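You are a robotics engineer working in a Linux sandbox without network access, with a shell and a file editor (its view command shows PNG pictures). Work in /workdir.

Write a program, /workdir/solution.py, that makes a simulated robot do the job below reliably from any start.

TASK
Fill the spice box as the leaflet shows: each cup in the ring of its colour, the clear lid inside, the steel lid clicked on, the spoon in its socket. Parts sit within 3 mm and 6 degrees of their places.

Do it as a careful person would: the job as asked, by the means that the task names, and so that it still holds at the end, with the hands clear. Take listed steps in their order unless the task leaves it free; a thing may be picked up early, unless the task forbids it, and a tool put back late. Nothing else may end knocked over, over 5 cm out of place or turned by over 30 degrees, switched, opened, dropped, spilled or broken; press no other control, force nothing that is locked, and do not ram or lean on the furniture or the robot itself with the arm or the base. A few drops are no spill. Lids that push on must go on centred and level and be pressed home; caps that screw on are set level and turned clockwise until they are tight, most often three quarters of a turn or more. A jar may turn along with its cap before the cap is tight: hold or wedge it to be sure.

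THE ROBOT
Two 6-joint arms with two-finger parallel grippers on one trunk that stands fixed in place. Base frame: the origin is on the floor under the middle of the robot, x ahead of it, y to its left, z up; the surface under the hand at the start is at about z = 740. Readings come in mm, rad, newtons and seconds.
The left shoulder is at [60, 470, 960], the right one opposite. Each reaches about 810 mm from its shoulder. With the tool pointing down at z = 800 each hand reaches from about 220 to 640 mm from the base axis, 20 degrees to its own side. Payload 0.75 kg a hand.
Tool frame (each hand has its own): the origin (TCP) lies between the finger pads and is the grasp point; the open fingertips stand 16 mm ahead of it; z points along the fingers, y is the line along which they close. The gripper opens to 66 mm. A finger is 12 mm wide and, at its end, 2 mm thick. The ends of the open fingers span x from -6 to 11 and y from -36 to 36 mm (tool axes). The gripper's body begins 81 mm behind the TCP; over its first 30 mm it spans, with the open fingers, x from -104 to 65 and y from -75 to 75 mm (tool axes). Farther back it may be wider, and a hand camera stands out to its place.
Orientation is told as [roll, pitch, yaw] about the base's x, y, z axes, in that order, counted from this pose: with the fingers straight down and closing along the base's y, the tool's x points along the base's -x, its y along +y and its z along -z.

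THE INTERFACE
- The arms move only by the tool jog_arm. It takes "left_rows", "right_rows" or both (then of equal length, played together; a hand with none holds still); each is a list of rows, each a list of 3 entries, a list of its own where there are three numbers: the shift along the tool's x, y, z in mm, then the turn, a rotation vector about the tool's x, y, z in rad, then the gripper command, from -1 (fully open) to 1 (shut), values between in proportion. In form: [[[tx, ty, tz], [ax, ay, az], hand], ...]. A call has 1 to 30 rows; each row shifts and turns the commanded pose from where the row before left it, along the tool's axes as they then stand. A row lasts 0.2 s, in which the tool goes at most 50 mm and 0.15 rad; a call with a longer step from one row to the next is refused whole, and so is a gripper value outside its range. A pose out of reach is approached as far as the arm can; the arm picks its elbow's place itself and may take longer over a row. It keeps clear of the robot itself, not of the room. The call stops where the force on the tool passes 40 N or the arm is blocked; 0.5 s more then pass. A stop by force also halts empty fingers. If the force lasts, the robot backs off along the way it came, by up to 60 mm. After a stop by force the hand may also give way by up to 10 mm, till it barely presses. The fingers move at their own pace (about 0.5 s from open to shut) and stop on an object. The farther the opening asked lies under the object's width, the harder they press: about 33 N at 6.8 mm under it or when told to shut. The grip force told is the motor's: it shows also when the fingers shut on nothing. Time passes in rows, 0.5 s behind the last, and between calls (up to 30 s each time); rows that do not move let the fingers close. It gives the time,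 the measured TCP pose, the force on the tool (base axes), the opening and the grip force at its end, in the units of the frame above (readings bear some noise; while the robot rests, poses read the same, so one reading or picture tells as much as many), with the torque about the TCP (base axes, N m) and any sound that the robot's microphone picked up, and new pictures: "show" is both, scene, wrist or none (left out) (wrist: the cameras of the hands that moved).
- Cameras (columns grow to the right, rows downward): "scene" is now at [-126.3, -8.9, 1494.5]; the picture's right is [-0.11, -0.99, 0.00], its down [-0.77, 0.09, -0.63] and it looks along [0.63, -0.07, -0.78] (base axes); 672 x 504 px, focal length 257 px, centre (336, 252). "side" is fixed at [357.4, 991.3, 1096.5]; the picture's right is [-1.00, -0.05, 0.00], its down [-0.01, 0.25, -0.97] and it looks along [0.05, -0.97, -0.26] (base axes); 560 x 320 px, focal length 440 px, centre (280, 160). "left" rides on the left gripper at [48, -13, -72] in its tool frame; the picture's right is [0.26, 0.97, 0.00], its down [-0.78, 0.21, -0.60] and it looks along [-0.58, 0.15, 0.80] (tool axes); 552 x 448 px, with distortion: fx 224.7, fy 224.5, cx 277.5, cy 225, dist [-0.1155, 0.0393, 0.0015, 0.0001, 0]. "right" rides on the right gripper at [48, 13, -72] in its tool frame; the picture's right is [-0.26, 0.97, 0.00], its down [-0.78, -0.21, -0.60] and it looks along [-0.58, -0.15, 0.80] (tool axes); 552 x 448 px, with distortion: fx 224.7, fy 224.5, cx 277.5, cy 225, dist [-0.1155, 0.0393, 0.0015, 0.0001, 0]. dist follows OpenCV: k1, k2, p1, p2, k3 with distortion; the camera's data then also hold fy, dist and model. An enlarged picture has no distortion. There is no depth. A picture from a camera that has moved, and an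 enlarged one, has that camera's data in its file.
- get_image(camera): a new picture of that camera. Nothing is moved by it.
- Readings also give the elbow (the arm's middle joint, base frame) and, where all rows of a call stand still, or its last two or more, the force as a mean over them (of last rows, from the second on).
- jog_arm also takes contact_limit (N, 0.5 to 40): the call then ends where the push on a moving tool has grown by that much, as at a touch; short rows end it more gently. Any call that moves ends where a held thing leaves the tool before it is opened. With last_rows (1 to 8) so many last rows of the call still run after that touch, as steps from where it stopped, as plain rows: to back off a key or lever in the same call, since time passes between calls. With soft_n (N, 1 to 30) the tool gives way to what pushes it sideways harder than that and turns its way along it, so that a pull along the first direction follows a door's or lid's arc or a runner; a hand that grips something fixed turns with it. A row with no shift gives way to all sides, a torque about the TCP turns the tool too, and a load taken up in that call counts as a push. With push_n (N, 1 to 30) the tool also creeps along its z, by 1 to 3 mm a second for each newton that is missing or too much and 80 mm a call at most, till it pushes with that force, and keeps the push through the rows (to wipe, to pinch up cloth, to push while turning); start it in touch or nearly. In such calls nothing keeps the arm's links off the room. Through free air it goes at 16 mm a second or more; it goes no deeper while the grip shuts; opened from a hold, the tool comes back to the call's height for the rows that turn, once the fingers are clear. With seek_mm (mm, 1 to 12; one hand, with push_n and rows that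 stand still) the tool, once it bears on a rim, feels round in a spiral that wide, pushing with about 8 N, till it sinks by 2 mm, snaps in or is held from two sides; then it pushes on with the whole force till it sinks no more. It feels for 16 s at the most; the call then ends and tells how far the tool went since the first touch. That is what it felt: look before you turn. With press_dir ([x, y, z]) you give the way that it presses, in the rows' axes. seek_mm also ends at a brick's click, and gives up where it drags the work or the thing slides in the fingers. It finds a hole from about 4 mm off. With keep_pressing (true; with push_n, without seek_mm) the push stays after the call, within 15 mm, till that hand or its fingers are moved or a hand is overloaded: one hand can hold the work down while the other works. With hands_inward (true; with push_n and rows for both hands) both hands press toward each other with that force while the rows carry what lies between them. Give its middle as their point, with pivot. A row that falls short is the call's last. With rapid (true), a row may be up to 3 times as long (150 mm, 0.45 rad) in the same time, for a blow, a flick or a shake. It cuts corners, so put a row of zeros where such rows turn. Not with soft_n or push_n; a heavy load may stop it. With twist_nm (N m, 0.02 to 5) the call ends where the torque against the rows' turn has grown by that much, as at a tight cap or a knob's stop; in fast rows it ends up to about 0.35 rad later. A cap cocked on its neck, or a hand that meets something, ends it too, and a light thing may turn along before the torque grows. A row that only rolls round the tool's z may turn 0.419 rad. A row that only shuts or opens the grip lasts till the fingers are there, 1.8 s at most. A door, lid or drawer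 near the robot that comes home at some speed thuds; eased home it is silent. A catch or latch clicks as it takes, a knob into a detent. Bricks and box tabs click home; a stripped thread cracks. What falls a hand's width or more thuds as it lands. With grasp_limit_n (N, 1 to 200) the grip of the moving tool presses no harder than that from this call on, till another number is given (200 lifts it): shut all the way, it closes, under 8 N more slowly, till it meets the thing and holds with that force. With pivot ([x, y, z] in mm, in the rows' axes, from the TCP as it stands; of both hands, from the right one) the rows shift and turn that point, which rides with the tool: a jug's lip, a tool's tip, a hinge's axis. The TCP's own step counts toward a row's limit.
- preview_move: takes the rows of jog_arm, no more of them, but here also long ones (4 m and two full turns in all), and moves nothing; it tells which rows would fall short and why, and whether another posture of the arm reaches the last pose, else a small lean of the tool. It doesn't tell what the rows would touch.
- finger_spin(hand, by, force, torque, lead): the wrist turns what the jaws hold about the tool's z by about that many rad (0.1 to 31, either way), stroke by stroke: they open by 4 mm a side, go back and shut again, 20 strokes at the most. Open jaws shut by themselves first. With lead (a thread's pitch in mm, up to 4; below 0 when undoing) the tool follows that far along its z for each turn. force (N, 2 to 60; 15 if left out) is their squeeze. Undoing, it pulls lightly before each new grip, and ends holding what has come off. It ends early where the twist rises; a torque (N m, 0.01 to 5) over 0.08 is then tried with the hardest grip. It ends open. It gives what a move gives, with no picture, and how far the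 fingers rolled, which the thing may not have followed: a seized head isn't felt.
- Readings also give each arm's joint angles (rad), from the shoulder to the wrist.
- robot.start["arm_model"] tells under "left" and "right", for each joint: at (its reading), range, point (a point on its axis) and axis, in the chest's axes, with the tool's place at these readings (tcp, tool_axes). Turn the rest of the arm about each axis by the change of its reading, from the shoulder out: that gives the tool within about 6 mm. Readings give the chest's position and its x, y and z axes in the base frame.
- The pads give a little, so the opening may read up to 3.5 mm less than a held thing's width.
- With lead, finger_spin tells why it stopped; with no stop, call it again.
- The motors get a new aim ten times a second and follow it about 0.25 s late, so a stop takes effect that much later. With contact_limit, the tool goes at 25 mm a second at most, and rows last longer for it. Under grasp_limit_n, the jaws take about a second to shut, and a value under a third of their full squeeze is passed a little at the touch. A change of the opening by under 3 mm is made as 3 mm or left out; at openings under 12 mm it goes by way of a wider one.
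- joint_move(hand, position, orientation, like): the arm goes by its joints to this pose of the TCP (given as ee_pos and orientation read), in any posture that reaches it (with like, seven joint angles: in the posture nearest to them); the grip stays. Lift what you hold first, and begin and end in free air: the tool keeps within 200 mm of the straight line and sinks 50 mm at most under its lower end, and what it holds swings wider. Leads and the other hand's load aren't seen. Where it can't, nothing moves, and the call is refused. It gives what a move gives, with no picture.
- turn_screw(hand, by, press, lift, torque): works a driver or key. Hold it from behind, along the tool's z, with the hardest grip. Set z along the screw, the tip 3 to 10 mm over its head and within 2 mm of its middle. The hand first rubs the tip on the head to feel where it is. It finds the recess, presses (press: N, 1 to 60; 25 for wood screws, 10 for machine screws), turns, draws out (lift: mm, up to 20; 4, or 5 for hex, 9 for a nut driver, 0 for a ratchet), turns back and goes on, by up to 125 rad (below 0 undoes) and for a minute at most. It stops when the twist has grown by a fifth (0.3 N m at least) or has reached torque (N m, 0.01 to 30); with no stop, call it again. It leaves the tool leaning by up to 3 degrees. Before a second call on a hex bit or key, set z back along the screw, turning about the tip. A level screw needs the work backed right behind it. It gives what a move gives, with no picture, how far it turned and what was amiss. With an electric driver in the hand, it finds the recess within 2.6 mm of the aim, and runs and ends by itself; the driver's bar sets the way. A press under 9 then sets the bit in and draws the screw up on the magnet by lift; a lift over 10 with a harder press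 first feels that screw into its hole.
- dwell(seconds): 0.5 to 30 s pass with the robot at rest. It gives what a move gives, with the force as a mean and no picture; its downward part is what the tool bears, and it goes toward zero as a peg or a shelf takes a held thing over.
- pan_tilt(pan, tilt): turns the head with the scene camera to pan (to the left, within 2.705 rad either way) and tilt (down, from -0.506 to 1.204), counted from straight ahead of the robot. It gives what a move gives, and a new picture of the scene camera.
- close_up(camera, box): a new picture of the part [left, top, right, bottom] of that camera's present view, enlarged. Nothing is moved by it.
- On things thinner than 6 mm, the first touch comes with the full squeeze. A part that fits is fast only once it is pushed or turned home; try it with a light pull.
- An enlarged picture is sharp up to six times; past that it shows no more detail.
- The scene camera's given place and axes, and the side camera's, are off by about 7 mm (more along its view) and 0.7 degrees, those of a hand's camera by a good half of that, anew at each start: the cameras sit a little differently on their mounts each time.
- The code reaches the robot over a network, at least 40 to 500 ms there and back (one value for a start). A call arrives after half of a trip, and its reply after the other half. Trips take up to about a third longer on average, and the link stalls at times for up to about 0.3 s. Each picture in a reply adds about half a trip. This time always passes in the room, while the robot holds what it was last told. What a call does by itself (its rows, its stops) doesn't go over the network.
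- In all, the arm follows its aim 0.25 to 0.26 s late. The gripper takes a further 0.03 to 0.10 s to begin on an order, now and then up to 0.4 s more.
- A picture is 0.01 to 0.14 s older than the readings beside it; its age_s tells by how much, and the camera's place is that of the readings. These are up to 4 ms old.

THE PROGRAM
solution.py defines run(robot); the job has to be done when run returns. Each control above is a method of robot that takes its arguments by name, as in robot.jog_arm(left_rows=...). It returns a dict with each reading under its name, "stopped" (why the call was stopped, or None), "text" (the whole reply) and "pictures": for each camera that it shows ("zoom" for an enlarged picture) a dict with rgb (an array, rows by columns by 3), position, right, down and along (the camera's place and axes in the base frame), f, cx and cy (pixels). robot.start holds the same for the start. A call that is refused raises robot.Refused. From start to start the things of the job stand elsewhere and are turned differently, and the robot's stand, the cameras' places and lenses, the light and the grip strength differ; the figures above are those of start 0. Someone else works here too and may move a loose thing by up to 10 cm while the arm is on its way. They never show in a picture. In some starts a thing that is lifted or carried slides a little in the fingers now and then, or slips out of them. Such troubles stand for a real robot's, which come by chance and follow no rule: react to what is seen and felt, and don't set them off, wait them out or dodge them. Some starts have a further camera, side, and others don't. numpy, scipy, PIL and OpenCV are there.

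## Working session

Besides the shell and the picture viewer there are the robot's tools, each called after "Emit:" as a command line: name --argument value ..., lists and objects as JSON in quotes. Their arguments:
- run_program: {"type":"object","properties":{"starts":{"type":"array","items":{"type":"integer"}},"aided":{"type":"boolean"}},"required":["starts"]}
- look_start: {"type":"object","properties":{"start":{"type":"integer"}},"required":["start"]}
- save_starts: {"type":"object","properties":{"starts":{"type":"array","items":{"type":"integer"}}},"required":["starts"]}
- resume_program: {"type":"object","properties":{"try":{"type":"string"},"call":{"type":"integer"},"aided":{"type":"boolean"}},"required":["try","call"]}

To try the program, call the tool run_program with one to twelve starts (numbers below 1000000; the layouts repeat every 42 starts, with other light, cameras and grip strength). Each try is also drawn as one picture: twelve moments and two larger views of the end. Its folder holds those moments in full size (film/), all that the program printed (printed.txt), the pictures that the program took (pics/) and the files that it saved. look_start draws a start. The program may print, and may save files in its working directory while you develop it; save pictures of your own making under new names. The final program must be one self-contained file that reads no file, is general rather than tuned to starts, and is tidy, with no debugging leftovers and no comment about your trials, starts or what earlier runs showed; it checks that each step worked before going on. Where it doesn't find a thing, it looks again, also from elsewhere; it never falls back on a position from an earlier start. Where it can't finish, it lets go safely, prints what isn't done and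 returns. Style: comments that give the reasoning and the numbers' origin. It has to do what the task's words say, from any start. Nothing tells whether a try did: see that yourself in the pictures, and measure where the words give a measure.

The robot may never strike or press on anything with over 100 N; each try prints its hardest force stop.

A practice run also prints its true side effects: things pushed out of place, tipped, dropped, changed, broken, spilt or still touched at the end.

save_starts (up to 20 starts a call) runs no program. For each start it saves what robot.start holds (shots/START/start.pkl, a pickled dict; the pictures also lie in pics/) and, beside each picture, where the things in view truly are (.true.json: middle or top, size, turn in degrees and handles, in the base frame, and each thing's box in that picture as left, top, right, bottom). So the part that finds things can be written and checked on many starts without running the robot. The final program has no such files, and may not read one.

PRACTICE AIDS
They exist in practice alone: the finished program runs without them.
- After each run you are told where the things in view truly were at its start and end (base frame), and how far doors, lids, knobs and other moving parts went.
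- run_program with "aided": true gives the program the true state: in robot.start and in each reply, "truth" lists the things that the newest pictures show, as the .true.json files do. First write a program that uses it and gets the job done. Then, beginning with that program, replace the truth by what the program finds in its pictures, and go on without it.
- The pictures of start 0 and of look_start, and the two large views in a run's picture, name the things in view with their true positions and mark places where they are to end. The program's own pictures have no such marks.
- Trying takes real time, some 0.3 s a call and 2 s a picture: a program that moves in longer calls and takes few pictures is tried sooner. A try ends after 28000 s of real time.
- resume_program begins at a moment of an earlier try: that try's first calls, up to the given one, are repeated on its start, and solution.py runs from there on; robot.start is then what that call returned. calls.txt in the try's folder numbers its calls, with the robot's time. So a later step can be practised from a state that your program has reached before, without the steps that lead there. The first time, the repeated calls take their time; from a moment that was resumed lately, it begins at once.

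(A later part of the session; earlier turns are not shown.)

Emit:
run_program --starts '[36,39,40,78,81,82,68,75,83,63,65,74]' --aided true

```text
start 36: the program ran to its end; ended at 628 s after 399 calls; force stops 0; side effects: none; picture: runs/034_start36/film.png
truly, at the start (base frame, mm): spice box middle [540.0, 66.0, 768.0], turned -87.0 degrees; cup holder middle [593.0, -302.0, 759.0], turned -176.0 degrees; salt cup middle [450.0, -170.0, 770.0], turned -90.0 degrees; turmeric cup middle [427.0, -386.0, 766.0], turned 102.0 degrees; mustard seed cup middle [545.0, -128.0, 770.0], turned 166.0 degrees; fennel cup middle [459.0, -231.0, 770.0], turned 4.0 degrees; chilli powder cup middle [644.0, -140.0, 770.0], turned 157.0 degrees; cumin cup middle [430.0, -102.0, 770.0], turned 128.0 degrees; rock salt cup middle [345.0, 4.0, 761.0], turned -178.0 degrees; clear inner lid middle [423.0, 292.0, 759.0], turned -84.0 degrees; spice spoon middle [365.0, -90.0, 791.0], turned -90.0 degrees; spice box lid middle [557.0, 433.0, 774.0], turned -84.0 degrees; spice board middle [500.0, -215.0, 755.0], turned -90.0 degrees; lid board middle [494.0, 366.0, 744.0], turned -84.0 degrees
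truly, at the end (base frame, mm): spice box middle [515.0, 68.0, 768.0], turned -88.0 degrees; cup holder middle [513.0, 80.0, 755.0], turned -87.0 degrees; salt cup middle [515.0, 80.0, 766.0], turned -115.0 degrees; turmeric cup middle [516.0, 25.0, 766.0], turned -99.0 degrees; fennel cup middle [561.0, 110.0, 766.0], turned -56.0 degrees; chilli powder cup middle [512.0, 136.0, 766.0], turned -172.0 degrees; cumin cup middle [463.0, 106.0, 766.0], turned 129.0 degrees; rock salt cup middle [466.0, 51.0, 766.0], turned -178.0 degrees; clear inner lid middle [515.0, 82.0, 798.0], turned -113.0 degrees; spice spoon middle [517.0, -25.0, 792.0], turned -87.0 degrees; spice box lid middle [514.0, 81.0, 813.0], turned -130.0 degrees; lid board middle [494.0, 366.0, 744.0], turned -84.0 degrees; yellow t-shirt middle [683.0, -541.0, 772.0], its own corners (two of the hem, then the upper outer ends) [[604.0, -545.0, 741.0], [676.0, -537.0, 741.0], [732.0, -639.0, 741.0], [628.0, -464.0, 741.0]], the middle of its top edge [767.0, -564.0, 745.0], 21% lying open; spice board middle [500.0, -215.0, 755.0], turned -90.0 degrees
[626] The spice box is filled and closed, and the spoon is in its socket.
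[626] END hold2y1 salt1 fenn1 chil1 turm1 rock1 cumi2 clea1 stee1 spoo1y1t3

start 39: the program ran to its end; ended at 260 s after 143 calls; force stops 0; side effects: none; picture: runs/034_start39/film.png
truly, at the start (base frame, mm): spice box middle [545.0, 127.0, 768.0], turned -89.0 degrees; cup holder middle [609.0, -256.0, 759.0], turned -127.0 degrees; salt cup middle [449.0, -131.0, 770.0], turned -88.0 degrees; turmeric cup middle [421.0, -313.0, 770.0], turned 78.0 degrees; mustard seed cup middle [507.0, -57.0, 770.0], turned -166.0 degrees; fennel cup middle [442.0, -208.0, 770.0], turned -88.0 degrees; chilli powder cup middle [603.0, -74.0, 770.0], turned -109.0 degrees; cumin cup middle [336.0, -141.0, 770.0], turned 97.0 degrees; rock salt cup middle [441.0, -56.0, 770.0], turned -88.0 degrees; clear inner lid middle [428.0, 350.0, 759.0], turned -92.0 degrees; spice spoon middle [361.0, -54.0, 791.0], turned -88.0 degrees; spice box lid middle [580.0, 472.0, 774.0], turned -92.0 degrees; spice board middle [500.0, -174.0, 755.0], turned -88.0 degrees; lid board middle [508.0, 414.0, 744.0], turned -92.0 degrees
truly, at the end (base frame, mm): spice box middle [382.0, 95.0, 768.0], turned -86.0 degrees; cup holder middle [380.0, 107.0, 755.0], turned -86.0 degrees; salt cup middle [381.0, 109.0, 766.0], turned -82.0 degrees; turmeric cup middle [421.0, -313.0, 770.0], turned 78.0 degrees; mustard seed cup middle [507.0, -57.0, 770.0], turned -166.0 degrees; fennel cup middle [350.0, -137.0, 770.0], turned 176.0 degrees; chilli powder cup middle [602.0, -74.0, 770.0], turned -109.0 degrees; cumin cup middle [313.0, -237.0, 761.0], turned -43.0 degrees; rock salt cup middle [441.0, -56.0, 770.0], turned -88.0 degrees; clear inner lid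 middle [428.0, 350.0, 759.0], turned -92.0 degrees; spice spoon middle [360.0, -54.0, 791.0], turned -88.0 degrees; spice box lid middle [580.0, 472.0, 774.0], turned -92.0 degrees; spice board middle [500.0, -174.0, 755.0], turned -88.0 degrees; lid board middle [508.0, 414.0, 744.0], turned -92.0 degrees
[229] Trouble: as the fennel sits in the fingers, it cannot be put down there.
[252] Trouble: the right arm cannot go where it is sent.
[253] Trouble: the right arm cannot go where it is sent.
[254] Trouble: the right arm cannot go where it is sent.
[255] Trouble: the right arm cannot go where it is sent.
[256] Trouble: the right arm cannot go where it is sent.
[257] Trouble: the right arm cannot go where it is sent.
[258] Trouble: the right arm cannot go where it is sent.
[259] Trouble: the right arm cannot go where it is sent.
[260] Not in place: fennel, mustard, chilli, turmeric, rock salt, cumin, clear lid, steel lid, spoon.
[260] END hold2y0 salt1 fenn287 must160 chil327 turm367 rock170 cumi370t90 clea250 stee417 spoo63y-2

start 40: the program ran to its end; ended at 797 s after 400 calls; force stops 0; side effects: none; picture: runs/034_start40/film.png
truly, at the start (base frame, mm): spice box middle [543.0, 37.0, 768.0], turned -92.0 degrees; cup holder middle [525.0, -371.0, 759.0], turned -76.0 degrees; salt cup middle [400.0, -220.0, 770.0], turned -90.0 degrees; turmeric cup middle [245.0, -345.0, 761.0], turned 92.0 degrees; mustard seed cup middle [310.0, -33.0, 761.0], turned -159.0 degrees; fennel cup middle [390.0, -297.0, 770.0], turned -90.0 degrees; chilli powder cup middle [564.0, -223.0, 770.0], turned -127.0 degrees; cumin cup middle [471.0, -194.0, 770.0], turned 135.0 degrees; rock salt cup middle [395.0, -145.0, 770.0], turned -90.0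 degrees; clear inner lid middle [387.0, 247.0, 759.0], turned -88.0 degrees; spice spoon middle [315.0, -140.0, 791.0], turned -90.0 degrees; spice box lid middle [531.0, 378.0, 774.0], turned -88.0 degrees; spice board middle [450.0, -265.0, 755.0], turned -90.0 degrees; lid board middle [463.0, 315.0, 744.0], turned -88.0 degrees
truly, at the end (base frame, mm): spice box middle [520.0, 32.0, 768.0], turned -95.0 degrees; cup holder middle [521.0, 46.0, 755.0], turned -95.0 degrees; salt cup middle [522.0, 45.0, 766.0], turned -95.0 degrees; turmeric cup middle [517.0, -10.0, 766.0], turned -11.0 degrees; mustard seed cup middle [566.0, 13.0, 766.0], turned 150.0 degrees; fennel cup middle [572.0, 69.0, 766.0], turned -35.0 degrees; chilli powder cup middle [526.0, 102.0, 766.0], turned -131.0 degrees; cumin cup middle [475.0, 79.0, 766.0], turned 115.0 degrees; rock salt cup middle [471.0, 22.0, 766.0], turned 160.0 degrees; clear inner lid middle [521.0, 45.0, 798.0], turned -92.0 degrees; spice spoon middle [512.0, -60.0, 792.0], turned -95.0 degrees; spice box lid middle [521.0, 45.0, 813.0], turned -122.0 degrees; lid board middle [463.0, 315.0, 744.0], turned -88.0 degrees; spice board middle [450.0, -265.0, 755.0], turned -90.0 degrees; yellow t-shirt middle [633.0, -591.0, 772.0], its own corners (two of the hem, then the upper outer ends) [[554.0, -595.0, 741.0], [626.0, -587.0, 741.0], [682.0, -689.0, 741.0], [578.0, -514.0, 741.0]], the middle of its top edge [717.0, -614.0, 745.0], 21% lying open; blue napkin middle [642.0, 618.0, 765.0], its own corners [[600.0, 626.0, 741.0], [638.0, 728.0, 741.0], [592.0, 637.0, 789.0], [707.0, 494.0, 743.0]], 21% lying open
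[794] The spice box is filled and closed, and the spoon is in its socket.
[794] END hold1y0 salt1 fenn0 must1 chil1 turm1 rock1 cumi2 clea0 stee0 spoo1y0

start 78: the program ran to its end; ended at 757 s after 425 calls; force stops 0; side effects: none; picture: runs/034_start78/film.png
truly, at the start (base frame, mm): spice box middle [540.0, 66.0, 768.0], turned -87.0 degrees; cup holder middle [593.0, -302.0, 759.0], turned -176.0 degrees; salt cup middle [450.0, -170.0, 770.0], turned -90.0 degrees; turmeric cup middle [427.0, -386.0, 766.0], turned 102.0 degrees; mustard seed cup middle [545.0, -128.0, 770.0], turned 166.0 degrees; fennel cup middle [459.0, -231.0, 770.0], turned 4.0 degrees; chilli powder cup middle [644.0, -140.0, 770.0], turned 157.0 degrees; cumin cup middle [430.0, -102.0, 770.0], turned 128.0 degrees; rock salt cup middle [345.0, 4.0, 761.0], turned -178.0 degrees; clear inner lid middle [423.0, 292.0, 759.0], turned -84.0 degrees; spice spoon middle [365.0, -90.0, 791.0], turned -90.0 degrees; spice box lid middle [557.0, 433.0, 774.0], turned -84.0 degrees; spice board middle [500.0, -215.0, 755.0], turned -90.0 degrees
truly, at the end (base frame, mm): spice box middle [514.0, 67.0, 768.0], turned -92.0 degrees; cup holder middle [514.0, 79.0, 755.0], turned -92.0 degrees; salt cup middle [514.0, 79.0, 766.0], turned -122.0 degrees; turmeric cup middle [512.0, 22.0, 766.0], turned -102.0 degrees; mustard seed cup middle [562.0, 51.0, 766.0], turned 119.0 degrees; fennel cup middle [563.0, 106.0, 766.0], turned -51.0 degrees; chilli powder cup middle [515.0, 136.0, 766.0], turned -174.0 degrees; cumin cup middle [466.0, 109.0, 766.0], turned 111.0 degrees; rock salt cup middle [465.0, 53.0, 766.0], turned 180.0 degrees; clear inner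 lid middle [515.0, 79.0, 798.0], turned -100.0 degrees; spice spoon middle [509.0, -26.0, 792.0], turned -92.0 degrees; spice box lid middle [514.0, 80.0, 813.0], turned -117.0 degrees; lid board middle [494.0, 366.0, 744.0], turned -84.0 degrees; yellow t-shirt middle [683.0, -541.0, 772.0], its own corners (two of the hem, then the upper outer ends) [[604.0, -545.0, 741.0], [676.0, -537.0, 741.0], [732.0, -639.0, 741.0], [628.0, -464.0, 741.0]], the middle of its top edge [767.0, -564.0, 745.0], 21% lying open; spice board middle [500.0, -218.0, 755.0], turned -89.0 degrees
[242] Trouble: stopped in row 4 (right hand): the held thing left the tool.
[754] The spice box is filled and closed, and the spoon is in its socket.
[754] END hold1y0 salt1 fenn1 must1 chil1 turm2 rock1 cumi1 clea1 stee0 spoo2y0t3

start 81: the program ran to its end; ended at 924 s after 547 calls; force stops 0; side effects: none; picture: runs/034_start81/film.png
truly, at the start (base frame, mm): spice box middle [545.0, 127.0, 768.0], turned -89.0 degrees; cup holder middle [609.0, -256.0, 759.0], turned -127.0 degrees; salt cup middle [449.0, -131.0, 770.0], turned -88.0 degrees; turmeric cup middle [421.0, -313.0, 770.0], turned 78.0 degrees; mustard seed cup middle [507.0, -57.0, 770.0], turned -166.0 degrees; fennel cup middle [442.0, -208.0, 770.0], turned -88.0 degrees; chilli powder cup middle [603.0, -74.0, 770.0], turned -109.0 degrees; cumin cup middle [336.0, -141.0, 770.0], turned 97.0 degrees; rock salt cup middle [441.0, -56.0, 770.0], turned -88.0 degrees; clear inner lid middle [428.0, 350.0, 759.0], turned -92.0 degrees; spice spoon middle [361.0, -54.0, 791.0], turned -88.0 degrees; spice box lid middle [580.0, 472.0, 774.0], turned -92.0 degrees; spice board middle [500.0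, -174.0, 755.0], turned -88.0 degrees; lid board middle [508.0, 414.0, 744.0], turned -92.0 degrees
truly, at the end (base frame, mm): spice box middle [511.0, 112.0, 768.0], turned -86.0 degrees; cup holder middle [510.0, 124.0, 755.0], turned -86.0 degrees; salt cup middle [511.0, 124.0, 766.0], turned 67.0 degrees; turmeric cup middle [513.0, 67.0, 766.0], turned 142.0 degrees; mustard seed cup middle [559.0, 100.0, 766.0], turned -113.0 degrees; fennel cup middle [557.0, 155.0, 766.0], turned 26.0 degrees; chilli powder cup middle [507.0, 180.0, 766.0], turned -74.0 degrees; cumin cup middle [459.0, 149.0, 766.0], turned -33.0 degrees; rock salt cup middle [463.0, 94.0, 766.0], turned -129.0 degrees; clear inner lid middle [511.0, 124.0, 798.0], turned -132.0 degrees; spice spoon middle [517.0, 18.0, 792.0], turned -84.0 degrees; spice box lid middle [510.0, 125.0, 813.0], turned -88.0 degrees; lid board middle [508.0, 414.0, 744.0], turned -92.0 degrees; yellow t-shirt middle [683.0, -491.0, 772.0], its own corners (two of the hem, then the upper outer ends) [[604.0, -495.0, 741.0], [676.0, -487.0, 741.0], [732.0, -589.0, 741.0], [628.0, -414.0, 741.0]], the middle of its top edge [767.0, -514.0, 745.0], 21% lying open
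[160] Trouble: stopped in row 6 (right hand): the held thing left the tool.
[230] Trouble: the right hand does not see the salt where it should be.
[250] Trouble: the right hand does not see the salt where it should be.
[272] Trouble: the right hand does not see the salt where it should be.
[479] Trouble: the right arm cannot go where it is sent.
[805] Trouble: stopped in row 4 (left hand): the held thing left the tool.
[922] The spice box is filled and closed, and the spoon is in its socket.
[922] END hold1y0 salt1 fenn1 must1 chil1 turm2 rock1 cumi1 clea1 stee0 spoo1y2t2

start 82: the program ran to its end; ended at 678 s after 442 calls; force stops 0; side effects: none; picture: runs/034_start82/film.png
truly, at the start (base frame, mm): spice box middle [543.0, 37.0, 768.0], turned -92.0 degrees; cup holder middle [525.0, -371.0, 759.0], turned -76.0 degrees; salt cup middle [400.0, -220.0, 770.0], turned -90.0 degrees; turmeric cup middle [245.0, -344.0, 761.0], turned 92.0 degrees; mustard seed cup middle [310.0, -33.0, 761.0], turned -159.0 degrees; fennel cup middle [390.0, -297.0, 770.0], turned -90.0 degrees; chilli powder cup middle [564.0, -223.0, 770.0], turned -127.0 degrees; cumin cup middle [471.0, -194.0, 770.0], turned 135.0 degrees; rock salt cup middle [395.0, -145.0, 770.0], turned -90.0 degrees; clear inner lid middle [387.0, 247.0, 759.0], turned -88.0 degrees; spice spoon middle [315.0, -140.0, 791.0], turned -90.0 degrees; spice box lid middle [531.0, 378.0, 774.0], turned -88.0 degrees; spice board middle [450.0, -265.0, 755.0], turned -90.0 degrees
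truly, at the end (base frame, mm): spice box middle [520.0, 35.0, 768.0], turned -92.0 degrees; cup holder middle [521.0, 48.0, 755.0], turned -91.0 degrees; salt cup middle [520.0, 48.0, 766.0], turned -91.0 degrees; turmeric cup middle [519.0, -8.0, 766.0], turned -16.0 degrees; mustard seed cup middle [568.0, 18.0, 766.0], turned -162.0 degrees; fennel cup middle [569.0, 74.0, 766.0], turned -32.0 degrees; chilli powder cup middle [522.0, 104.0, 766.0], turned -128.0 degrees; cumin cup middle [474.0, 78.0, 766.0], turned 132.0 degrees; rock salt cup middle [470.0, 21.0, 766.0], turned 164.0 degrees; clear inner lid middle [521.0, 48.0, 798.0], turned -90.0 degrees; spice spoon middle [516.0, -58.0, 792.0], turned -92.0 degrees; spice box lid middle [521.0, 48.0, 813.0], turned -121.0 degrees; lid board middle [463.0, 316.0, 744.0], turned -88.0 degrees; spice board middle [450.0, -265.0, 755.0], turned -90.0 degrees; yellow t-shirt middle [633.0, -590.0, 772.0], its own corners (two of the hem, then the upper outer ends) [[554.0, -595.0, 741.0], [626.0, -587.0, 741.0], [682.0, -689.0, 741.0], [579.0, -513.0, 741.0]], the middle of its top edge [717.0, -613.0, 745.0], 21% lying open; blue napkin middle [641.0, 618.0, 765.0], its own corners [[600.0, 626.0, 741.0], [638.0, 728.0, 741.0], [592.0, 637.0, 789.0], [707.0, 494.0, 743.0]], 21% lying open
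[223] Trouble: the left hand does not see the mustard where it should be.
[449] Trouble: as the rock salt sits in the fingers, it cannot be put down there.
[677] The spice box is filled and closed, and the spoon is in its socket.
[677] END hold1y1 salt0 fenn1 must0 chil0 turm1 rock1 cumi1 clea1 stee1 spoo1y0t3

start 68: the program ran to its end; ended at 664 s after 364 calls; force stops 0; side effects: none; picture: runs/034_start68/film.png
truly, at the start (base frame, mm): spice box middle [576.0, 73.0, 768.0], turned -91.0 degrees; cup holder middle [598.0, -307.0, 759.0], turned 115.0 degrees; salt cup middle [426.0, -179.0, 770.0], turned -134.0 degrees; turmeric cup middle [345.0, -258.0, 770.0], turned -128.0 degrees; mustard seed cup middle [442.0, -106.0, 770.0], turned 73.0 degrees; fennel cup middle [440.0, -251.0, 770.0], turned -89.0 degrees; chilli powder cup middle [620.0, -113.0, 770.0], turned 71.0 degrees; cumin cup middle [505.0, -162.0, 770.0], turned -90.0 degrees; rock salt cup middle [340.0, -161.0, 770.0], turned -95.0 degrees; clear inner lid middle [434.0, 296.0, 759.0], turned -86.0 degrees; spice spoon middle [362.0, -95.0, 791.0], turned -89.0 degrees; spice box lid middle [573.0, 432.0, 774.0], turned -86.0 degrees; spice board middle [500.0, -218.0, 755.0], turned -89.0 degrees; lid board middle [507.0, 367.0, 744.0], turned -86.0 degrees
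truly, at the end (base frame, mm): spice box middle [535.0, 78.0, 768.0], turned -93.0 degrees; cup holder middle [536.0, 91.0, 755.0], turned -93.0 degrees; salt cup middle [537.0, 91.0, 766.0], turned -154.0 degrees; turmeric cup middle [533.0, 35.0, 766.0], turned -76.0 degrees; mustard seed cup middle [583.0, 59.0, 766.0], turned -67.0 degrees; fennel cup middle [587.0, 115.0, 766.0], turned -109.0 degrees; chilli powder cup middle [541.0, 147.0, 766.0], turned 97.0 degrees; cumin cup middle [491.0, 121.0, 766.0], turned -80.0 degrees; rock salt cup middle [487.0, 65.0, 766.0], turned -129.0 degrees; clear inner lid middle [536.0, 91.0, 798.0], turned -104.0 degrees; spice spoon middle [531.0, -14.0, 792.0], turned -93.0 degrees; spice box lid middle [536.0, 91.0, 813.0], turned -134.0 degrees; lid board middle [507.0, 367.0, 744.0], turned -86.0 degrees; yellow t-shirt middle [683.0, -541.0, 772.0], its own corners (two of the hem, then the upper outer ends) [[604.0, -545.0, 741.0], [676.0, -537.0, 741.0], [732.0, -639.0, 741.0], [628.0, -464.0, 741.0]], the middle of its top edge [767.0, -564.0, 745.0], 21% lying open; spice board middle [500.0, -217.0, 755.0], turned -89.0 degrees
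[660] The spice box is filled and closed, and the spoon is in its socket.
[660] END hold1y0 salt1 fenn2 must2 chil2 turm0 rock1 cumi2 clea0 stee0 spoo2y0

start 75: the program ran to its end; ended at 715 s after 452 calls; force stops 0; side effects: none; picture: runs/034_start75/film.png
truly, at the start (base frame, mm): spice box middle [574.0, 18.0, 768.0], turned -87.0 degrees; cup holder middle [686.0, -293.0, 756.0], turned -167.0 degrees; salt cup middle [500.0, -220.0, 770.0], turned -90.0 degrees; turmeric cup middle [369.0, -380.0, 766.0], turned -176.0 degrees; mustard seed cup middle [395.0, -12.0, 761.0], turned 16.0 degrees; fennel cup middle [490.0, -297.0, 770.0], turned -90.0 degrees; chilli powder cup middle [647.0, -130.0, 770.0], turned 119.0 degrees; cumin cup middle [367.0, -256.0, 766.0], turned 78.0 degrees; rock salt cup middle [434.0, -81.0, 761.0], turned 97.0 degrees; clear inner lid middle [460.0, 260.0, 759.0], turned -94.0 degrees; spice spoon middle [414.0, -140.0, 791.0], turned -90.0 degrees; spice box lid middle [617.0, 374.0, 774.0], turned -94.0 degrees; spice board middle [550.0, -265.0, 755.0], turned -90.0 degrees; lid board middle [542.0, 320.0, 744.0], turned -94.0 degrees
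truly, at the end (base frame, mm): spice box middle [549.0, 22.0, 768.0], turned -88.0 degrees; cup holder middle [548.0, 36.0, 755.0], turned -88.0 degrees; salt cup middle [548.0, 35.0, 766.0], turned -87.0 degrees; turmeric cup middle [551.0, -20.0, 766.0], turned 91.0 degrees; mustard seed cup middle [598.0, 9.0, 766.0], turned -116.0 degrees; fennel cup middle [596.0, 64.0, 766.0], turned -88.0 degrees; chilli powder cup middle [547.0, 91.0, 766.0], turned 151.0 degrees; cumin cup middle [499.0, 61.0, 766.0], turned 16.0 degrees; rock salt cup middle [501.0, 6.0, 766.0], turned -111.0 degrees; clear inner lid middle [549.0, 34.0, 798.0], turned -107.0 degrees; spice spoon middle [550.0, -70.0, 792.0], turned -88.0 degrees; spice box lid middle [548.0, 35.0, 813.0], turned -137.0 degrees; lid board middle [542.0, 320.0, 744.0], turned -94.0 degrees; spice board middle [549.0, -265.0, 755.0], turned -90.0 degrees
[664] Trouble: the spoon does not sit in its place.
[713] The spice box is filled and closed, and the spoon is in its socket.
[713] END hold1y0 salt1 fenn1 must0 chil0 turm1 rock1 cumi0 clea1 stee1 spoo3y0t3

start 83: the program ran to its end; ended at 561 s after 362 calls; force stops 0; side effects: none; picture: runs/034_start83/film.png
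truly, at the start (base frame, mm): spice box middle [476.0, 25.0, 768.0], turned -92.0 degrees; cup holder middle [533.0, -327.0, 759.0], turned -85.0 degrees; salt cup middle [397.0, -228.0, 770.0], turned -85.0 degrees; turmeric cup middle [350.0, -400.0, 770.0], turned -23.0 degrees; mustard seed cup middle [503.0, -136.0, 770.0], turned -144.0 degrees; fennel cup middle [394.0, -306.0, 770.0], turned -85.0 degrees; chilli powder cup middle [591.0, -156.0, 770.0], turned 8.0 degrees; cumin cup middle [326.0, -39.0, 761.0], turned -22.0 degrees; rock salt cup middle [410.0, -158.0, 770.0], turned 120.0 degrees; clear inner lid middle [372.0, 242.0, 759.0], turned -88.0 degrees; spice spoon middle [305.0, -156.0, 791.0], turned -85.0 degrees; spice box lid middle [515.0, 374.0, 774.0], turned -88.0 degrees; spice board middle [451.0, -268.0, 755.0], turned -85.0 degrees; lid board middle [447.0, 311.0, 744.0], turned -88.0 degrees
truly, at the end (base frame, mm): spice box middle [452.0, 18.0, 768.0], turned -95.0 degrees; cup holder middle [453.0, 31.0, 755.0], turned -95.0 degrees; salt cup middle [454.0, 30.0, 766.0], turned -90.0 degrees; turmeric cup middle [449.0, -26.0, 766.0], turned 47.0 degrees; mustard seed cup middle [499.0, -2.0, 766.0], turned 120.0 degrees; fennel cup middle [505.0, 54.0, 766.0], turned -30.0 degrees; chilli powder cup middle [458.0, 87.0, 766.0], turned 32.0 degrees; cumin cup middle [408.0, 62.0, 766.0], turned -73.0 degrees; rock salt cup middle [403.0, 6.0, 766.0], turned 69.0 degrees; clear inner lid middle [455.0, 31.0, 798.0], turned -78.0 degrees; spice spoon middle [444.0, -74.0, 792.0], turned -95.0 degrees; spice box lid middle [453.0, 31.0, 813.0], turned -123.0 degrees; lid board middle [447.0, 311.0, 744.0], turned -88.0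 degrees; spice board middle [451.0, -268.0, 755.0], turned -85.0 degrees; yellow t-shirt middle [633.0, -590.0, 772.0], its own corners (two of the hem, then the upper outer ends) [[554.0, -595.0, 741.0], [626.0, -587.0, 741.0], [682.0, -689.0, 741.0], [579.0, -513.0, 741.0]], the middle of its top edge [717.0, -613.0, 745.0], 21% lying open; blue napkin middle [641.0, 618.0, 765.0], its own corners [[600.0, 626.0, 741.0], [638.0, 728.0, 741.0], [592.0, 637.0, 789.0], [707.0, 494.0, 743.0]], 21% lying open
[559] The spice box is filled and closed, and the spoon is in its socket.
[559] END hold1y0 salt1 fenn1 must1 chil0 turm1 rock1 cumi1 clea2 stee0 spoo1y0

start 63: the program ran to its end; ended at 514 s after 352 calls; force stops 0; side effects: none; picture: runs/034_start63/film.png
truly, at the start (base frame, mm): spice box middle [472.0, 19.0, 768.0], turned -86.0 degrees; cup holder middle [541.0, -371.0, 759.0], turned -120.0 degrees; salt cup middle [387.0, -236.0, 770.0], turned 85.0 degrees; turmeric cup middle [309.0, -356.0, 770.0], turned 11.0 degrees; mustard seed cup middle [282.0, -21.0, 761.0], turned -119.0 degrees; fennel cup middle [384.0, -326.0, 770.0], turned 34.0 degrees; chilli powder cup middle [596.0, -199.0, 770.0], turned 125.0 degrees; cumin cup middle [321.0, -202.0, 770.0], turned -92.0 degrees; rock salt cup middle [459.0, -181.0, 770.0], turned -129.0 degrees; clear inner lid middle [372.0, 241.0, 759.0], turned -92.0 degrees; spice spoon middle [315.0, -140.0, 791.0], turned -90.0 degrees; spice box lid middle [524.0, 363.0, 774.0], turned -92.0 degrees; spice board middle [450.0, -265.0, 755.0], turned -90.0 degrees; lid board middle [452.0, 305.0, 744.0], turned -92.0 degrees
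truly, at the end (base frame, mm): spice box middle [436.0, 26.0, 768.0], turned -86.0 degrees; cup holder middle [435.0, 39.0, 755.0], turned -85.0 degrees; salt cup middle [435.0, 39.0, 766.0], turned 133.0 degrees; turmeric cup middle [439.0, -16.0, 766.0], turned 44.0 degrees; mustard seed cup middle [486.0, 15.0, 766.0], turned -160.0 degrees; fennel cup middle [481.0, 70.0, 766.0], turned 98.0 degrees; chilli powder cup middle [430.0, 95.0, 766.0], turned 173.0 degrees; cumin cup middle [385.0, 63.0, 766.0], turned -89.0 degrees; rock salt cup middle [389.0, 8.0, 766.0], turned -126.0 degrees; clear inner lid middle [435.0, 40.0, 798.0], turned -119.0 degrees; spice spoon middle [442.0, -68.0, 792.0], turned -87.0 degrees; spice box lid middle [435.0, 39.0, 813.0], turned -133.0 degrees; lid board middle [452.0, 305.0, 744.0], turned -92.0 degrees; spice board middle [450.0, -265.0, 755.0], turned -90.0 degrees; yellow t-shirt middle [633.0, -591.0, 772.0], its own corners (two of the hem, then the upper outer ends) [[554.0, -595.0, 741.0], [626.0, -587.0, 741.0], [682.0, -689.0, 741.0], [578.0, -514.0, 741.0]], the middle of its top edge [717.0, -614.0, 745.0], 21% lying open; blue napkin middle [642.0, 618.0, 765.0], its own corners [[600.0, 626.0, 741.0], [638.0, 728.0, 741.0], [592.0, 637.0, 789.0], [707.0, 494.0, 743.0]], 21% lying open
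[512] The spice box is filled and closed, and the spoon is in its socket.
[512] END hold1y1 salt0 fenn1 must1 chil1 turm1 rock0 cumi1 clea1 stee0 spoo1y-1t3

start 65: the program ran to its end; ended at 566 s after 388 calls; force stops 0; side effects: none; picture: runs/034_start65/film.png
truly, at the start (base frame, mm): spice box middle [478.0, 26.0, 768.0], turned -89.0 degrees; cup holder middle [556.0, -365.0, 756.0], turned 123.0 degrees; salt cup middle [400.0, -220.0, 770.0], turned -90.0 degrees; turmeric cup middle [390.0, -375.0, 770.0], turned -90.0 degrees; mustard seed cup middle [510.0, -135.0, 770.0], turned -90.0 degrees; fennel cup middle [390.0, -297.0, 770.0], turned -90.0 degrees; chilli powder cup middle [563.0, -194.0, 770.0], turned 5.0 degrees; cumin cup middle [308.0, -196.0, 770.0], turned -124.0 degrees; rock salt cup middle [308.0, -39.0, 761.0], turned -43.0 degrees; clear inner lid middle [372.0, 242.0, 759.0], turned -86.0 degrees; spice spoon middle [315.0, -140.0, 791.0], turned -90.0 degrees; spice box lid middle [510.0, 379.0, 774.0], turned -86.0 degrees; spice board middle [450.0, -265.0, 755.0], turned -90.0 degrees; lid board middle [445.0, 314.0, 744.0], turned -86.0 degrees
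truly, at the end (base frame, mm): spice box middle [451.0, 28.0, 768.0], turned -92.0 degrees; cup holder middle [452.0, 41.0, 755.0], turned -93.0 degrees; salt cup middle [451.0, 41.0, 766.0], turned -136.0 degrees; turmeric cup middle [450.0, -14.0, 766.0], turned -16.0 degrees; mustard seed cup middle [500.0, 10.0, 766.0], turned -106.0 degrees; fennel cup middle [501.0, 67.0, 766.0], turned -2.0 degrees; chilli powder cup middle [454.0, 97.0, 766.0], turned 48.0 degrees; cumin cup middle [404.0, 72.0, 766.0], turned -109.0 degrees; rock salt cup middle [402.0, 15.0, 766.0], turned -45.0 degrees; clear inner lid middle [451.0, 39.0, 798.0], turned -117.0 degrees; spice spoon middle [447.0, -66.0, 792.0], turned -92.0 degrees; spice box lid middle [451.0, 41.0, 813.0], turned -117.0 degrees; lid board middle [445.0, 314.0, 744.0], turned -86.0 degrees; spice board middle [450.0, -265.0, 755.0], turned -90.0 degrees; yellow t-shirt middle [633.0, -590.0, 772.0], its own corners (two of the hem, then the upper outer ends) [[554.0, -595.0, 741.0], [626.0, -587.0, 741.0], [682.0, -689.0, 741.0], [579.0, -513.0, 741.0]], the middle of its top edge [717.0, -613.0, 745.0], 21% lying open; blue napkin middle [641.0, 618.0, 765.0], its own corners [[600.0, 626.0, 741.0], [638.0, 728.0, 741.0], [592.0, 637.0, 789.0], [707.0, 494.0, 743.0]], 21% lying open
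[155] Trouble: the right hand does not see the salt where it should be.
[564] The spice box is filled and closed, and the spoon is in its socket.
[564] END hold1y-1 salt0 fenn0 must2 chil1 turm1 rock0 cumi1 clea2 stee0 spoo1y0

start 74: the program ran to its end; ended at 739 s after 394 calls; force stops 0; side effects: none; picture: runs/034_start74/film.png
truly, at the start (base frame, mm): spice box middle [541.0, 23.0, 768.0], turned -96.0 degrees; cup holder middle [561.0, -339.0, 759.0], turned -93.0 degrees; salt cup middle [440.0, -222.0, 770.0], turned -93.0 degrees; turmeric cup middle [345.0, -325.0, 770.0], turned 72.0 degrees; mustard seed cup middle [539.0, -199.0, 770.0], turned -128.0 degrees; fennel cup middle [426.0, -298.0, 770.0], turned -93.0 degrees; chilli powder cup middle [608.0, -155.0, 770.0], turned -93.0 degrees; cumin cup middle [347.0, -197.0, 770.0], turned 144.0 degrees; rock salt cup middle [367.0, -36.0, 761.0], turned -31.0 degrees; clear inner lid middle [423.0, 244.0, 759.0], turned -86.0 degrees; spice spoon middle [359.0, -138.0, 791.0], turned -93.0 degrees; spice box lid middle [561.0, 381.0, 774.0], turned -86.0 degrees; lid board middle [496.0, 315.0, 744.0], turned -86.0 degrees; spice board middle [487.0, -269.0, 755.0], turned -93.0 degrees
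truly, at the end (base frame, mm): spice box middle [514.0, 20.0, 768.0], turned -97.0 degrees; cup holder middle [515.0, 32.0, 755.0], turned -96.0 degrees; salt cup middle [516.0, 33.0, 766.0], turned -85.0 degrees; turmeric cup middle [508.0, -23.0, 766.0], turned 125.0 degrees; mustard seed cup middle [561.0, -2.0, 766.0], turned 135.0 degrees; fennel cup middle [567.0, 55.0, 766.0], turned -39.0 degrees; chilli powder cup middle [522.0, 88.0, 766.0], turned -68.0 degrees; cumin cup middle [471.0, 66.0, 766.0], turned 153.0 degrees; rock salt cup middle [463.0, 10.0, 766.0], turned 24.0 degrees; clear inner lid middle [516.0, 33.0, 798.0], turned -107.0 degrees; spice spoon middle [503.0, -71.0, 792.0], turned -97.0 degrees; spice box lid middle [515.0, 33.0, 813.0], turned -123.0 degrees; lid board middle [496.0, 315.0, 744.0], turned -86.0 degrees; spice board middle [487.0, -269.0, 755.0], turned -93.0 degrees; yellow t-shirt middle [683.0, -591.0, 772.0], its own corners (two of the hem, then the upper outer ends) [[604.0, -595.0, 741.0], [676.0, -587.0, 741.0], [732.0, -689.0, 741.0], [628.0, -514.0, 741.0]], the middle of its top edge [767.0, -614.0, 745.0], 21% lying open; blue napkin middle [692.0, 618.0, 765.0], its own corners [[650.0, 626.0, 741.0], [688.0, 728.0, 741.0], [642.0, 637.0, 789.0], [757.0, 494.0, 743.0]], 21% lying open
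[49] Trouble: the left hand does not see the rock salt where it should be.
[734] The spice box is filled and closed, and the spoon is in its socket.
[734] END hold1y1 salt0 fenn0 must1 chil1 turm1 rock1 cumi1 clea0 stee1 spoo2y0t3
```

```bash
cd /workdir/dev
cd ../runs/034_start39; awk -F'[][]' '$2>=172' log.txt | cut -c1-260 | head -60
```

```text
[178] mouth [0 0 0] [-0.  -0.3  3.8]
[180] down 0.00 [ 0.2  0.9 -0.4] [2.1, 1.7, 3.6]
[189] survey salt:[384 112 745]T[381 109 766]e[3 3 0]
[189] plan fennel 29.58 right 44.00
[189] > pick fennel call 104
[201] v37 r fennel  True 0.77/0.77  120 [-2.3  0.8 -0.5  0.1  0.   0.1] T[ 442 -208  770]e[5 4 1]
[207] v38 r fennel  True 0.95/0.94  172 [-0.   1.3 -0.6 -0.  -0.   0.1] T[ 442 -208  770]e[5 4 1]
[212] v39 r fennel HELD True 0.95/0.95  204 [-0.1 -0.3 -0.7 -0.3  0.1 -0. ] T[ 443 -204  806]e[ 5  4 -1]
[212] > insert right call 113
[216] v40 r fennel HELD True 0.93/0.93  204 [-0.  -0.1 -0.1 -0.2 -0.   0. ] T[424 139 826]e[ 3  3 -1]
[216] v41 r box  True 0.80/0.80  113 [-0.4 -0.7 -0.7 -0.1  0.2  0. ] T[382  95 768]e[3 4 0]y1@4
[216] v41 r holder  True 0.79/0.78  323 [ 0.   0.6 -0.1 -0.   0.1  0. ] T[381 108 755]e[3 4 0]y0@5
[225] mouth [0 0 0] [0.6 0.3 5.3]
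[228] down 0.00 [ 6.5  5.2 18. ] [-8.5, -15.6, 13.3]
[229] v42 r fennel HELD True 0.74/0.93 MOVED 297 [-3.6 -4.   0.7 -6.   5.2 -0. ] T[423 138 827]e[3 4 0]t8/9
[229] v43 r box  True 0.81/0.82  109 [ 0.2 -0.1 -0.1  0.   0.  -0. ] T[382  95 768]e[3 4 0]y1@4
[229] v43 r holder  True 0.77/0.78  314 [-1.  -0.2  0.2 -0.1  0.  -0.3] T[380 107 755]e[4 5 0]y1@4
[229] Trouble: as the fennel sits in the fingers, it cannot be put down there.
[229] > recover call 126
[232] > put_away right call 127
[232] > set_down right call 127
[238] SHORT right hand out of reach, approached as far as the arm can: row 26 (row 26: joint 5 at its end (1 is at the shoulder); short by 1.0 mm and 0.052 rad) [ 361.5 -108.3  883.6] call 128
[238] > put_away right call 128
[238] > set_down right call 128
[239] SHORT right hand out of reach, approached as far as the arm can: row 2 (row 2: joint 5 at its end (1 is at the shoulder); short by 4.0 mm and 0.052 rad) [ 360.8 -113.8  880.7] call 129
[239] > put_away right call 129
[239] > set_down right call 129
[241] SHORT right hand out of reach, approached as far as the arm can: row 2 (row 2: joint 5 at its end (1 is at the shoulder); short by 4.0 mm and 0.052 rad) [ 361.9 -117.3  878.3] call 130
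[252] SHORT right hand out of reach, approached as far as the arm can: row 2 (row 2: joint 5 at its end (1 is at the shoulder); short by 13.0 mm and 0.0 rad) [ 357.8 -119.6  901.7] call 134
[252] Trouble: the right arm cannot go where it is sent.
[252] > recover call 134
[253] SHORT right hand out of reach, approached as far as the arm can: row 1 (row 1: joint 5 at its end (1 is at the shoulder); short by 24.0 mm and 0.0 rad) [ 358.2 -120.7  913.7] call 135
[253] Trouble: the right arm cannot go where it is sent.
[253] > recover call 135
[254] SHORT right hand out of reach, approached as far as the arm can: row 1 (row 1: joint 5 at its end (1 is at the shoulder); short by 27.0 mm and 0.017 rad) [ 357.9 -120.8  921.1] call 136
[254] Trouble: the right arm cannot go where it is sent.
[254] > recover call 136
[255] SHORT right hand out of reach, approached as far as the arm can: row 1 (row 1: joint 5 at its end (1 is at the shoulder); short by 24.0 mm and 0.017 rad) [ 358.1 -121.4  923.8] call 137
[255] Trouble: the right arm cannot go where it is sent.
[255] > recover call 137
[256] SHORT right hand out of reach, approached as far as the arm can: row 1 (row 1: joint 5 at its end (1 is at the shoulder); short by 23.0 mm and 0.017 rad) [ 357.4 -122.7  927.9] call 138
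[256] Trouble: the right arm cannot go where it is sent.
[256] > recover call 138
[257] SHORT right hand out of reach, approached as far as the arm can: row 1 (row 1: joint 5 at its end (1 is at the shoulder); short by 21.0 mm and 0.017 rad) [ 356.6 -124.2  932.9] call 139
[257] Trouble: the right arm cannot go where it is sent.
[257] > recover call 139
[258] SHORT right hand out of reach, approached as far as the arm can: row 1 (row 1: joint 5 at its end (1 is at the shoulder); short by 19.0 mm and 0.017 rad) [ 355.9 -125.3  935.7] call 140
[258] Trouble: the right arm cannot go where it is sent.
[258] > recover call 140
[259] SHORT right hand out of reach, approached as far as the arm can: row 1 (row 1: joint 5 at its end (1 is at the shoulder); short by 18.0 mm and 0.017 rad) [ 355.9 -125.7  939.5] call 141
[259] Trouble: the right arm cannot go where it is sent.
[259] > recover call 141
[260] SHORT right hand out of reach, approached as far as the arm can: row 1 (row 1: joint 5 at its end (1 is at the shoulder); short by 16.0 mm and 0.017 rad) [ 355.6 -126.4  942. ] call 142
[260] Not in place: fennel, mustard, chilli, turmeric, rock salt, cumin, clear lid, steel lid, spoon.
[260] END hold2y0 salt1 fenn287 must160 chil327 turm367 rock170 cumi370t90 clea250 stee417 spoo63y-2
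[260] right offsets [ 0.4  0.1  0.  -0.  -2.5  0. ] mount [0.7 0.4 3.8]
[260] left offsets [ 2.2 -0.2  0.1 -3.6  0.6  1.9] mount [-1.1 -0.9  6.2]
[260] real s 514.99
```

```bash
cd /workdir/runs; grep -h SHORT 034_*/log.txt | cut -c1-260 | sort | uniq | tail -4; for s in 81 82 65 74 75; do echo == $s; grep -B2 -A0 "Trouble: the [a-z]* hand does not see\|Trouble: as the\|does not sit\|cannot go" 034_start$s/log.txt | cut -c1-200 | grep -v "^--"; done
```

```text
[258] SHORT right hand out of reach, approached as far as the arm can: row 1 (row 1: joint 5 at its end (1 is at the shoulder); short by 19.0 mm and 0.017 rad) [ 355.9 -125.3  935.7] call 140
[259] SHORT right hand out of reach, approached as far as the arm can: row 1 (row 1: joint 5 at its end (1 is at the shoulder); short by 18.0 mm and 0.017 rad) [ 355.9 -125.7  939.5] call 141
[260] SHORT right hand out of reach, approached as far as the arm can: row 1 (row 1: joint 5 at its end (1 is at the shoulder); short by 16.0 mm and 0.017 rad) [ 355.6 -126.4  942. ] call 142
[479] SHORT right hand out of reach, approached as far as the arm can: row 20 (row 20: joint 5 at its end (1 is at the shoulder); short by 2.0 mm and 0.052 rad) [ 398.  -145.7  879.3] call 234
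== 81
[166] > pick salt call 113
[230] v47 r salt  False 0.39/0.37  110 [ 1.8 -1.1  4.  -0.6  0.3  0.6] T[ 557 -168  770]e[0 1 7]t45/90
[230] Trouble: the right hand does not see the salt where it should be.
[240] > pick salt call 122
[250] v51 r salt  False 0.31/0.33  112 [ 4.6 -1.1 -3.4  0.4  0.2 -0.4] T[ 557 -168  770]e[0 1 7]t45/90
[250] Trouble: the right hand does not see the salt where it should be.
[261] > pick salt call 131
[272] v55 r salt  False 0.37/0.39  111 [ 2.4 -1.3  4.2 -0.3  0.2  0.3] T[ 557 -168  770]e[0 1 7]t45/90
[272] Trouble: the right hand does not see the salt where it should be.
[474] > insert right call 233
[479] SHORT right hand out of reach, approached as far as the arm can: row 20 (row 20: joint 5 at its end (1 is at the shoulder); short by 2.0 mm and 0.052 rad) [ 398.  -145.7  879.3] call 234
[479] Trouble: the right arm cannot go where it is sent.
== 82
[215] > pick mustard call 129
[223] v45 l mustard  False 0.09/0.22  109 [ 0.9  0.8 -0.9  0.1  0.   0.1] T[279  19 761]e[ 32 -52   0]
[223] Trouble: the left hand does not see the mustard where it should be.
[449] v91 r box  True 0.57/0.58  295 [ 0.5 -0.6 -0.7 -0.2 -0.1  0. ] T[418   3 768]e[ 2 -2  0]y-0@-3
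[449] v91 r holder  True 0.69/0.69  151 [-0.1  0.2  0.6  0.1  0.2 -0.1] T[418  16 755]e[ 2 -2  0]y-0@-3
[449] Trouble: as the rock salt sits in the fingers, it cannot be put down there.
== 65
[147] > pick salt call 85
[155] v28 r salt  False 0.14/0.22  106 [-0.   0.5  0.2  0.1 -0.   0. ] T[ 420 -170  770]e[-16 -52   1]
[155] Trouble: the right hand does not see the salt where it should be.
== 74
[42] v7 l holder unseen
[49] v8 l rock salt  False 0.17/0.11  114 [-6.9  0.9 -3.4 -0.2  0.1 -0.1] T[324  20 761]e[ 44 -53   0]
[49] Trouble: the left hand does not see the rock salt where it should be.
== 75
[664] v147 r spoon  True 0.76/0.83 MOVED 99 [ 0.9 -0.1 -0.2  2.2 -0.9 -6.1] T[551 -71 792]e[6 6 0]y-0@-2t4/4
[664] seated spoon [ 1.1 -0.2 -0. ] [ 0.8 -3.2 -5.4]
[664] Trouble: the spoon does not sit in its place.
```

```bash
cd /workdir/dev; ls; wc -l src/*; cat build.sh
```

```text
a.txt
a1.pkl
a1.py
a2.py
a3.py
a4.py
a5.py
a6.py
a7.py
b.txt
base0.py
batch.py
body2.pkl
build.sh
cl.py
ctl0.py
debug.py
e1.py
e2.py
e3.py
e4.py
e5.py
e6.py
e7.py
e8.py
ed.py
f15.png
f6.png
good016.py
good019.py
good025.py
h1.py
kin0.py
lay.py
lib.py
m.png
mkdrop.py
mont.py
n1.py
n2.py
n3.py
n4.py
n5.py
n6.py
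n7.py
p1.py
par.sh
rp.py
runs.txt
scn.py
sh1.py
sh2.py
sh3.py
sh4.py
sh5.py
sl.py
sp_m.py
src
src_019
src_025
t_board.py
t_fall.py
t_hand.py
t_head.py
t_head2.py
t_home.py
t_inbox.py
t_plan.py
t_plan2.py
t_plan3.py
t_scan.py
t_side.py
t_side2.py
t_sp1.py
t_sp2.py
t_spn.py
t_surv.py
t_tint.py
vis0.py
x_body.py
x_drop.py
x_fall.py
x_inbox.py
x_shots.py
x_spoon.py
    17 src/00_head.py
   140 src/10_geom.py
    78 src/20_shape.py
   104 src/25_things.py
   173 src/30_fit.py
   274 src/40_world.py
   243 src/50_survey.py
   156 src/60_arm.py
   318 src/70_plan.py
   507 src/80_job.py
  2010 total
cd /workdir/dev
if [ "$1" = clean ]; then cat src/*.py | grep -v '^ *note(' | python3 -c "
import sys,re
s=re.sub(r'\n+(# ------)', r'\n\n\n\1', sys.stdin.read()); sys.stdout.write(re.sub(r'\n{4,}', '\n\n\n', s))" > ../solution.py; else cat src/*.py debug.py $1 > ../solution.py; fi
python3 -m py_compile ../solution.py; rm -rf ../__pycache__
```

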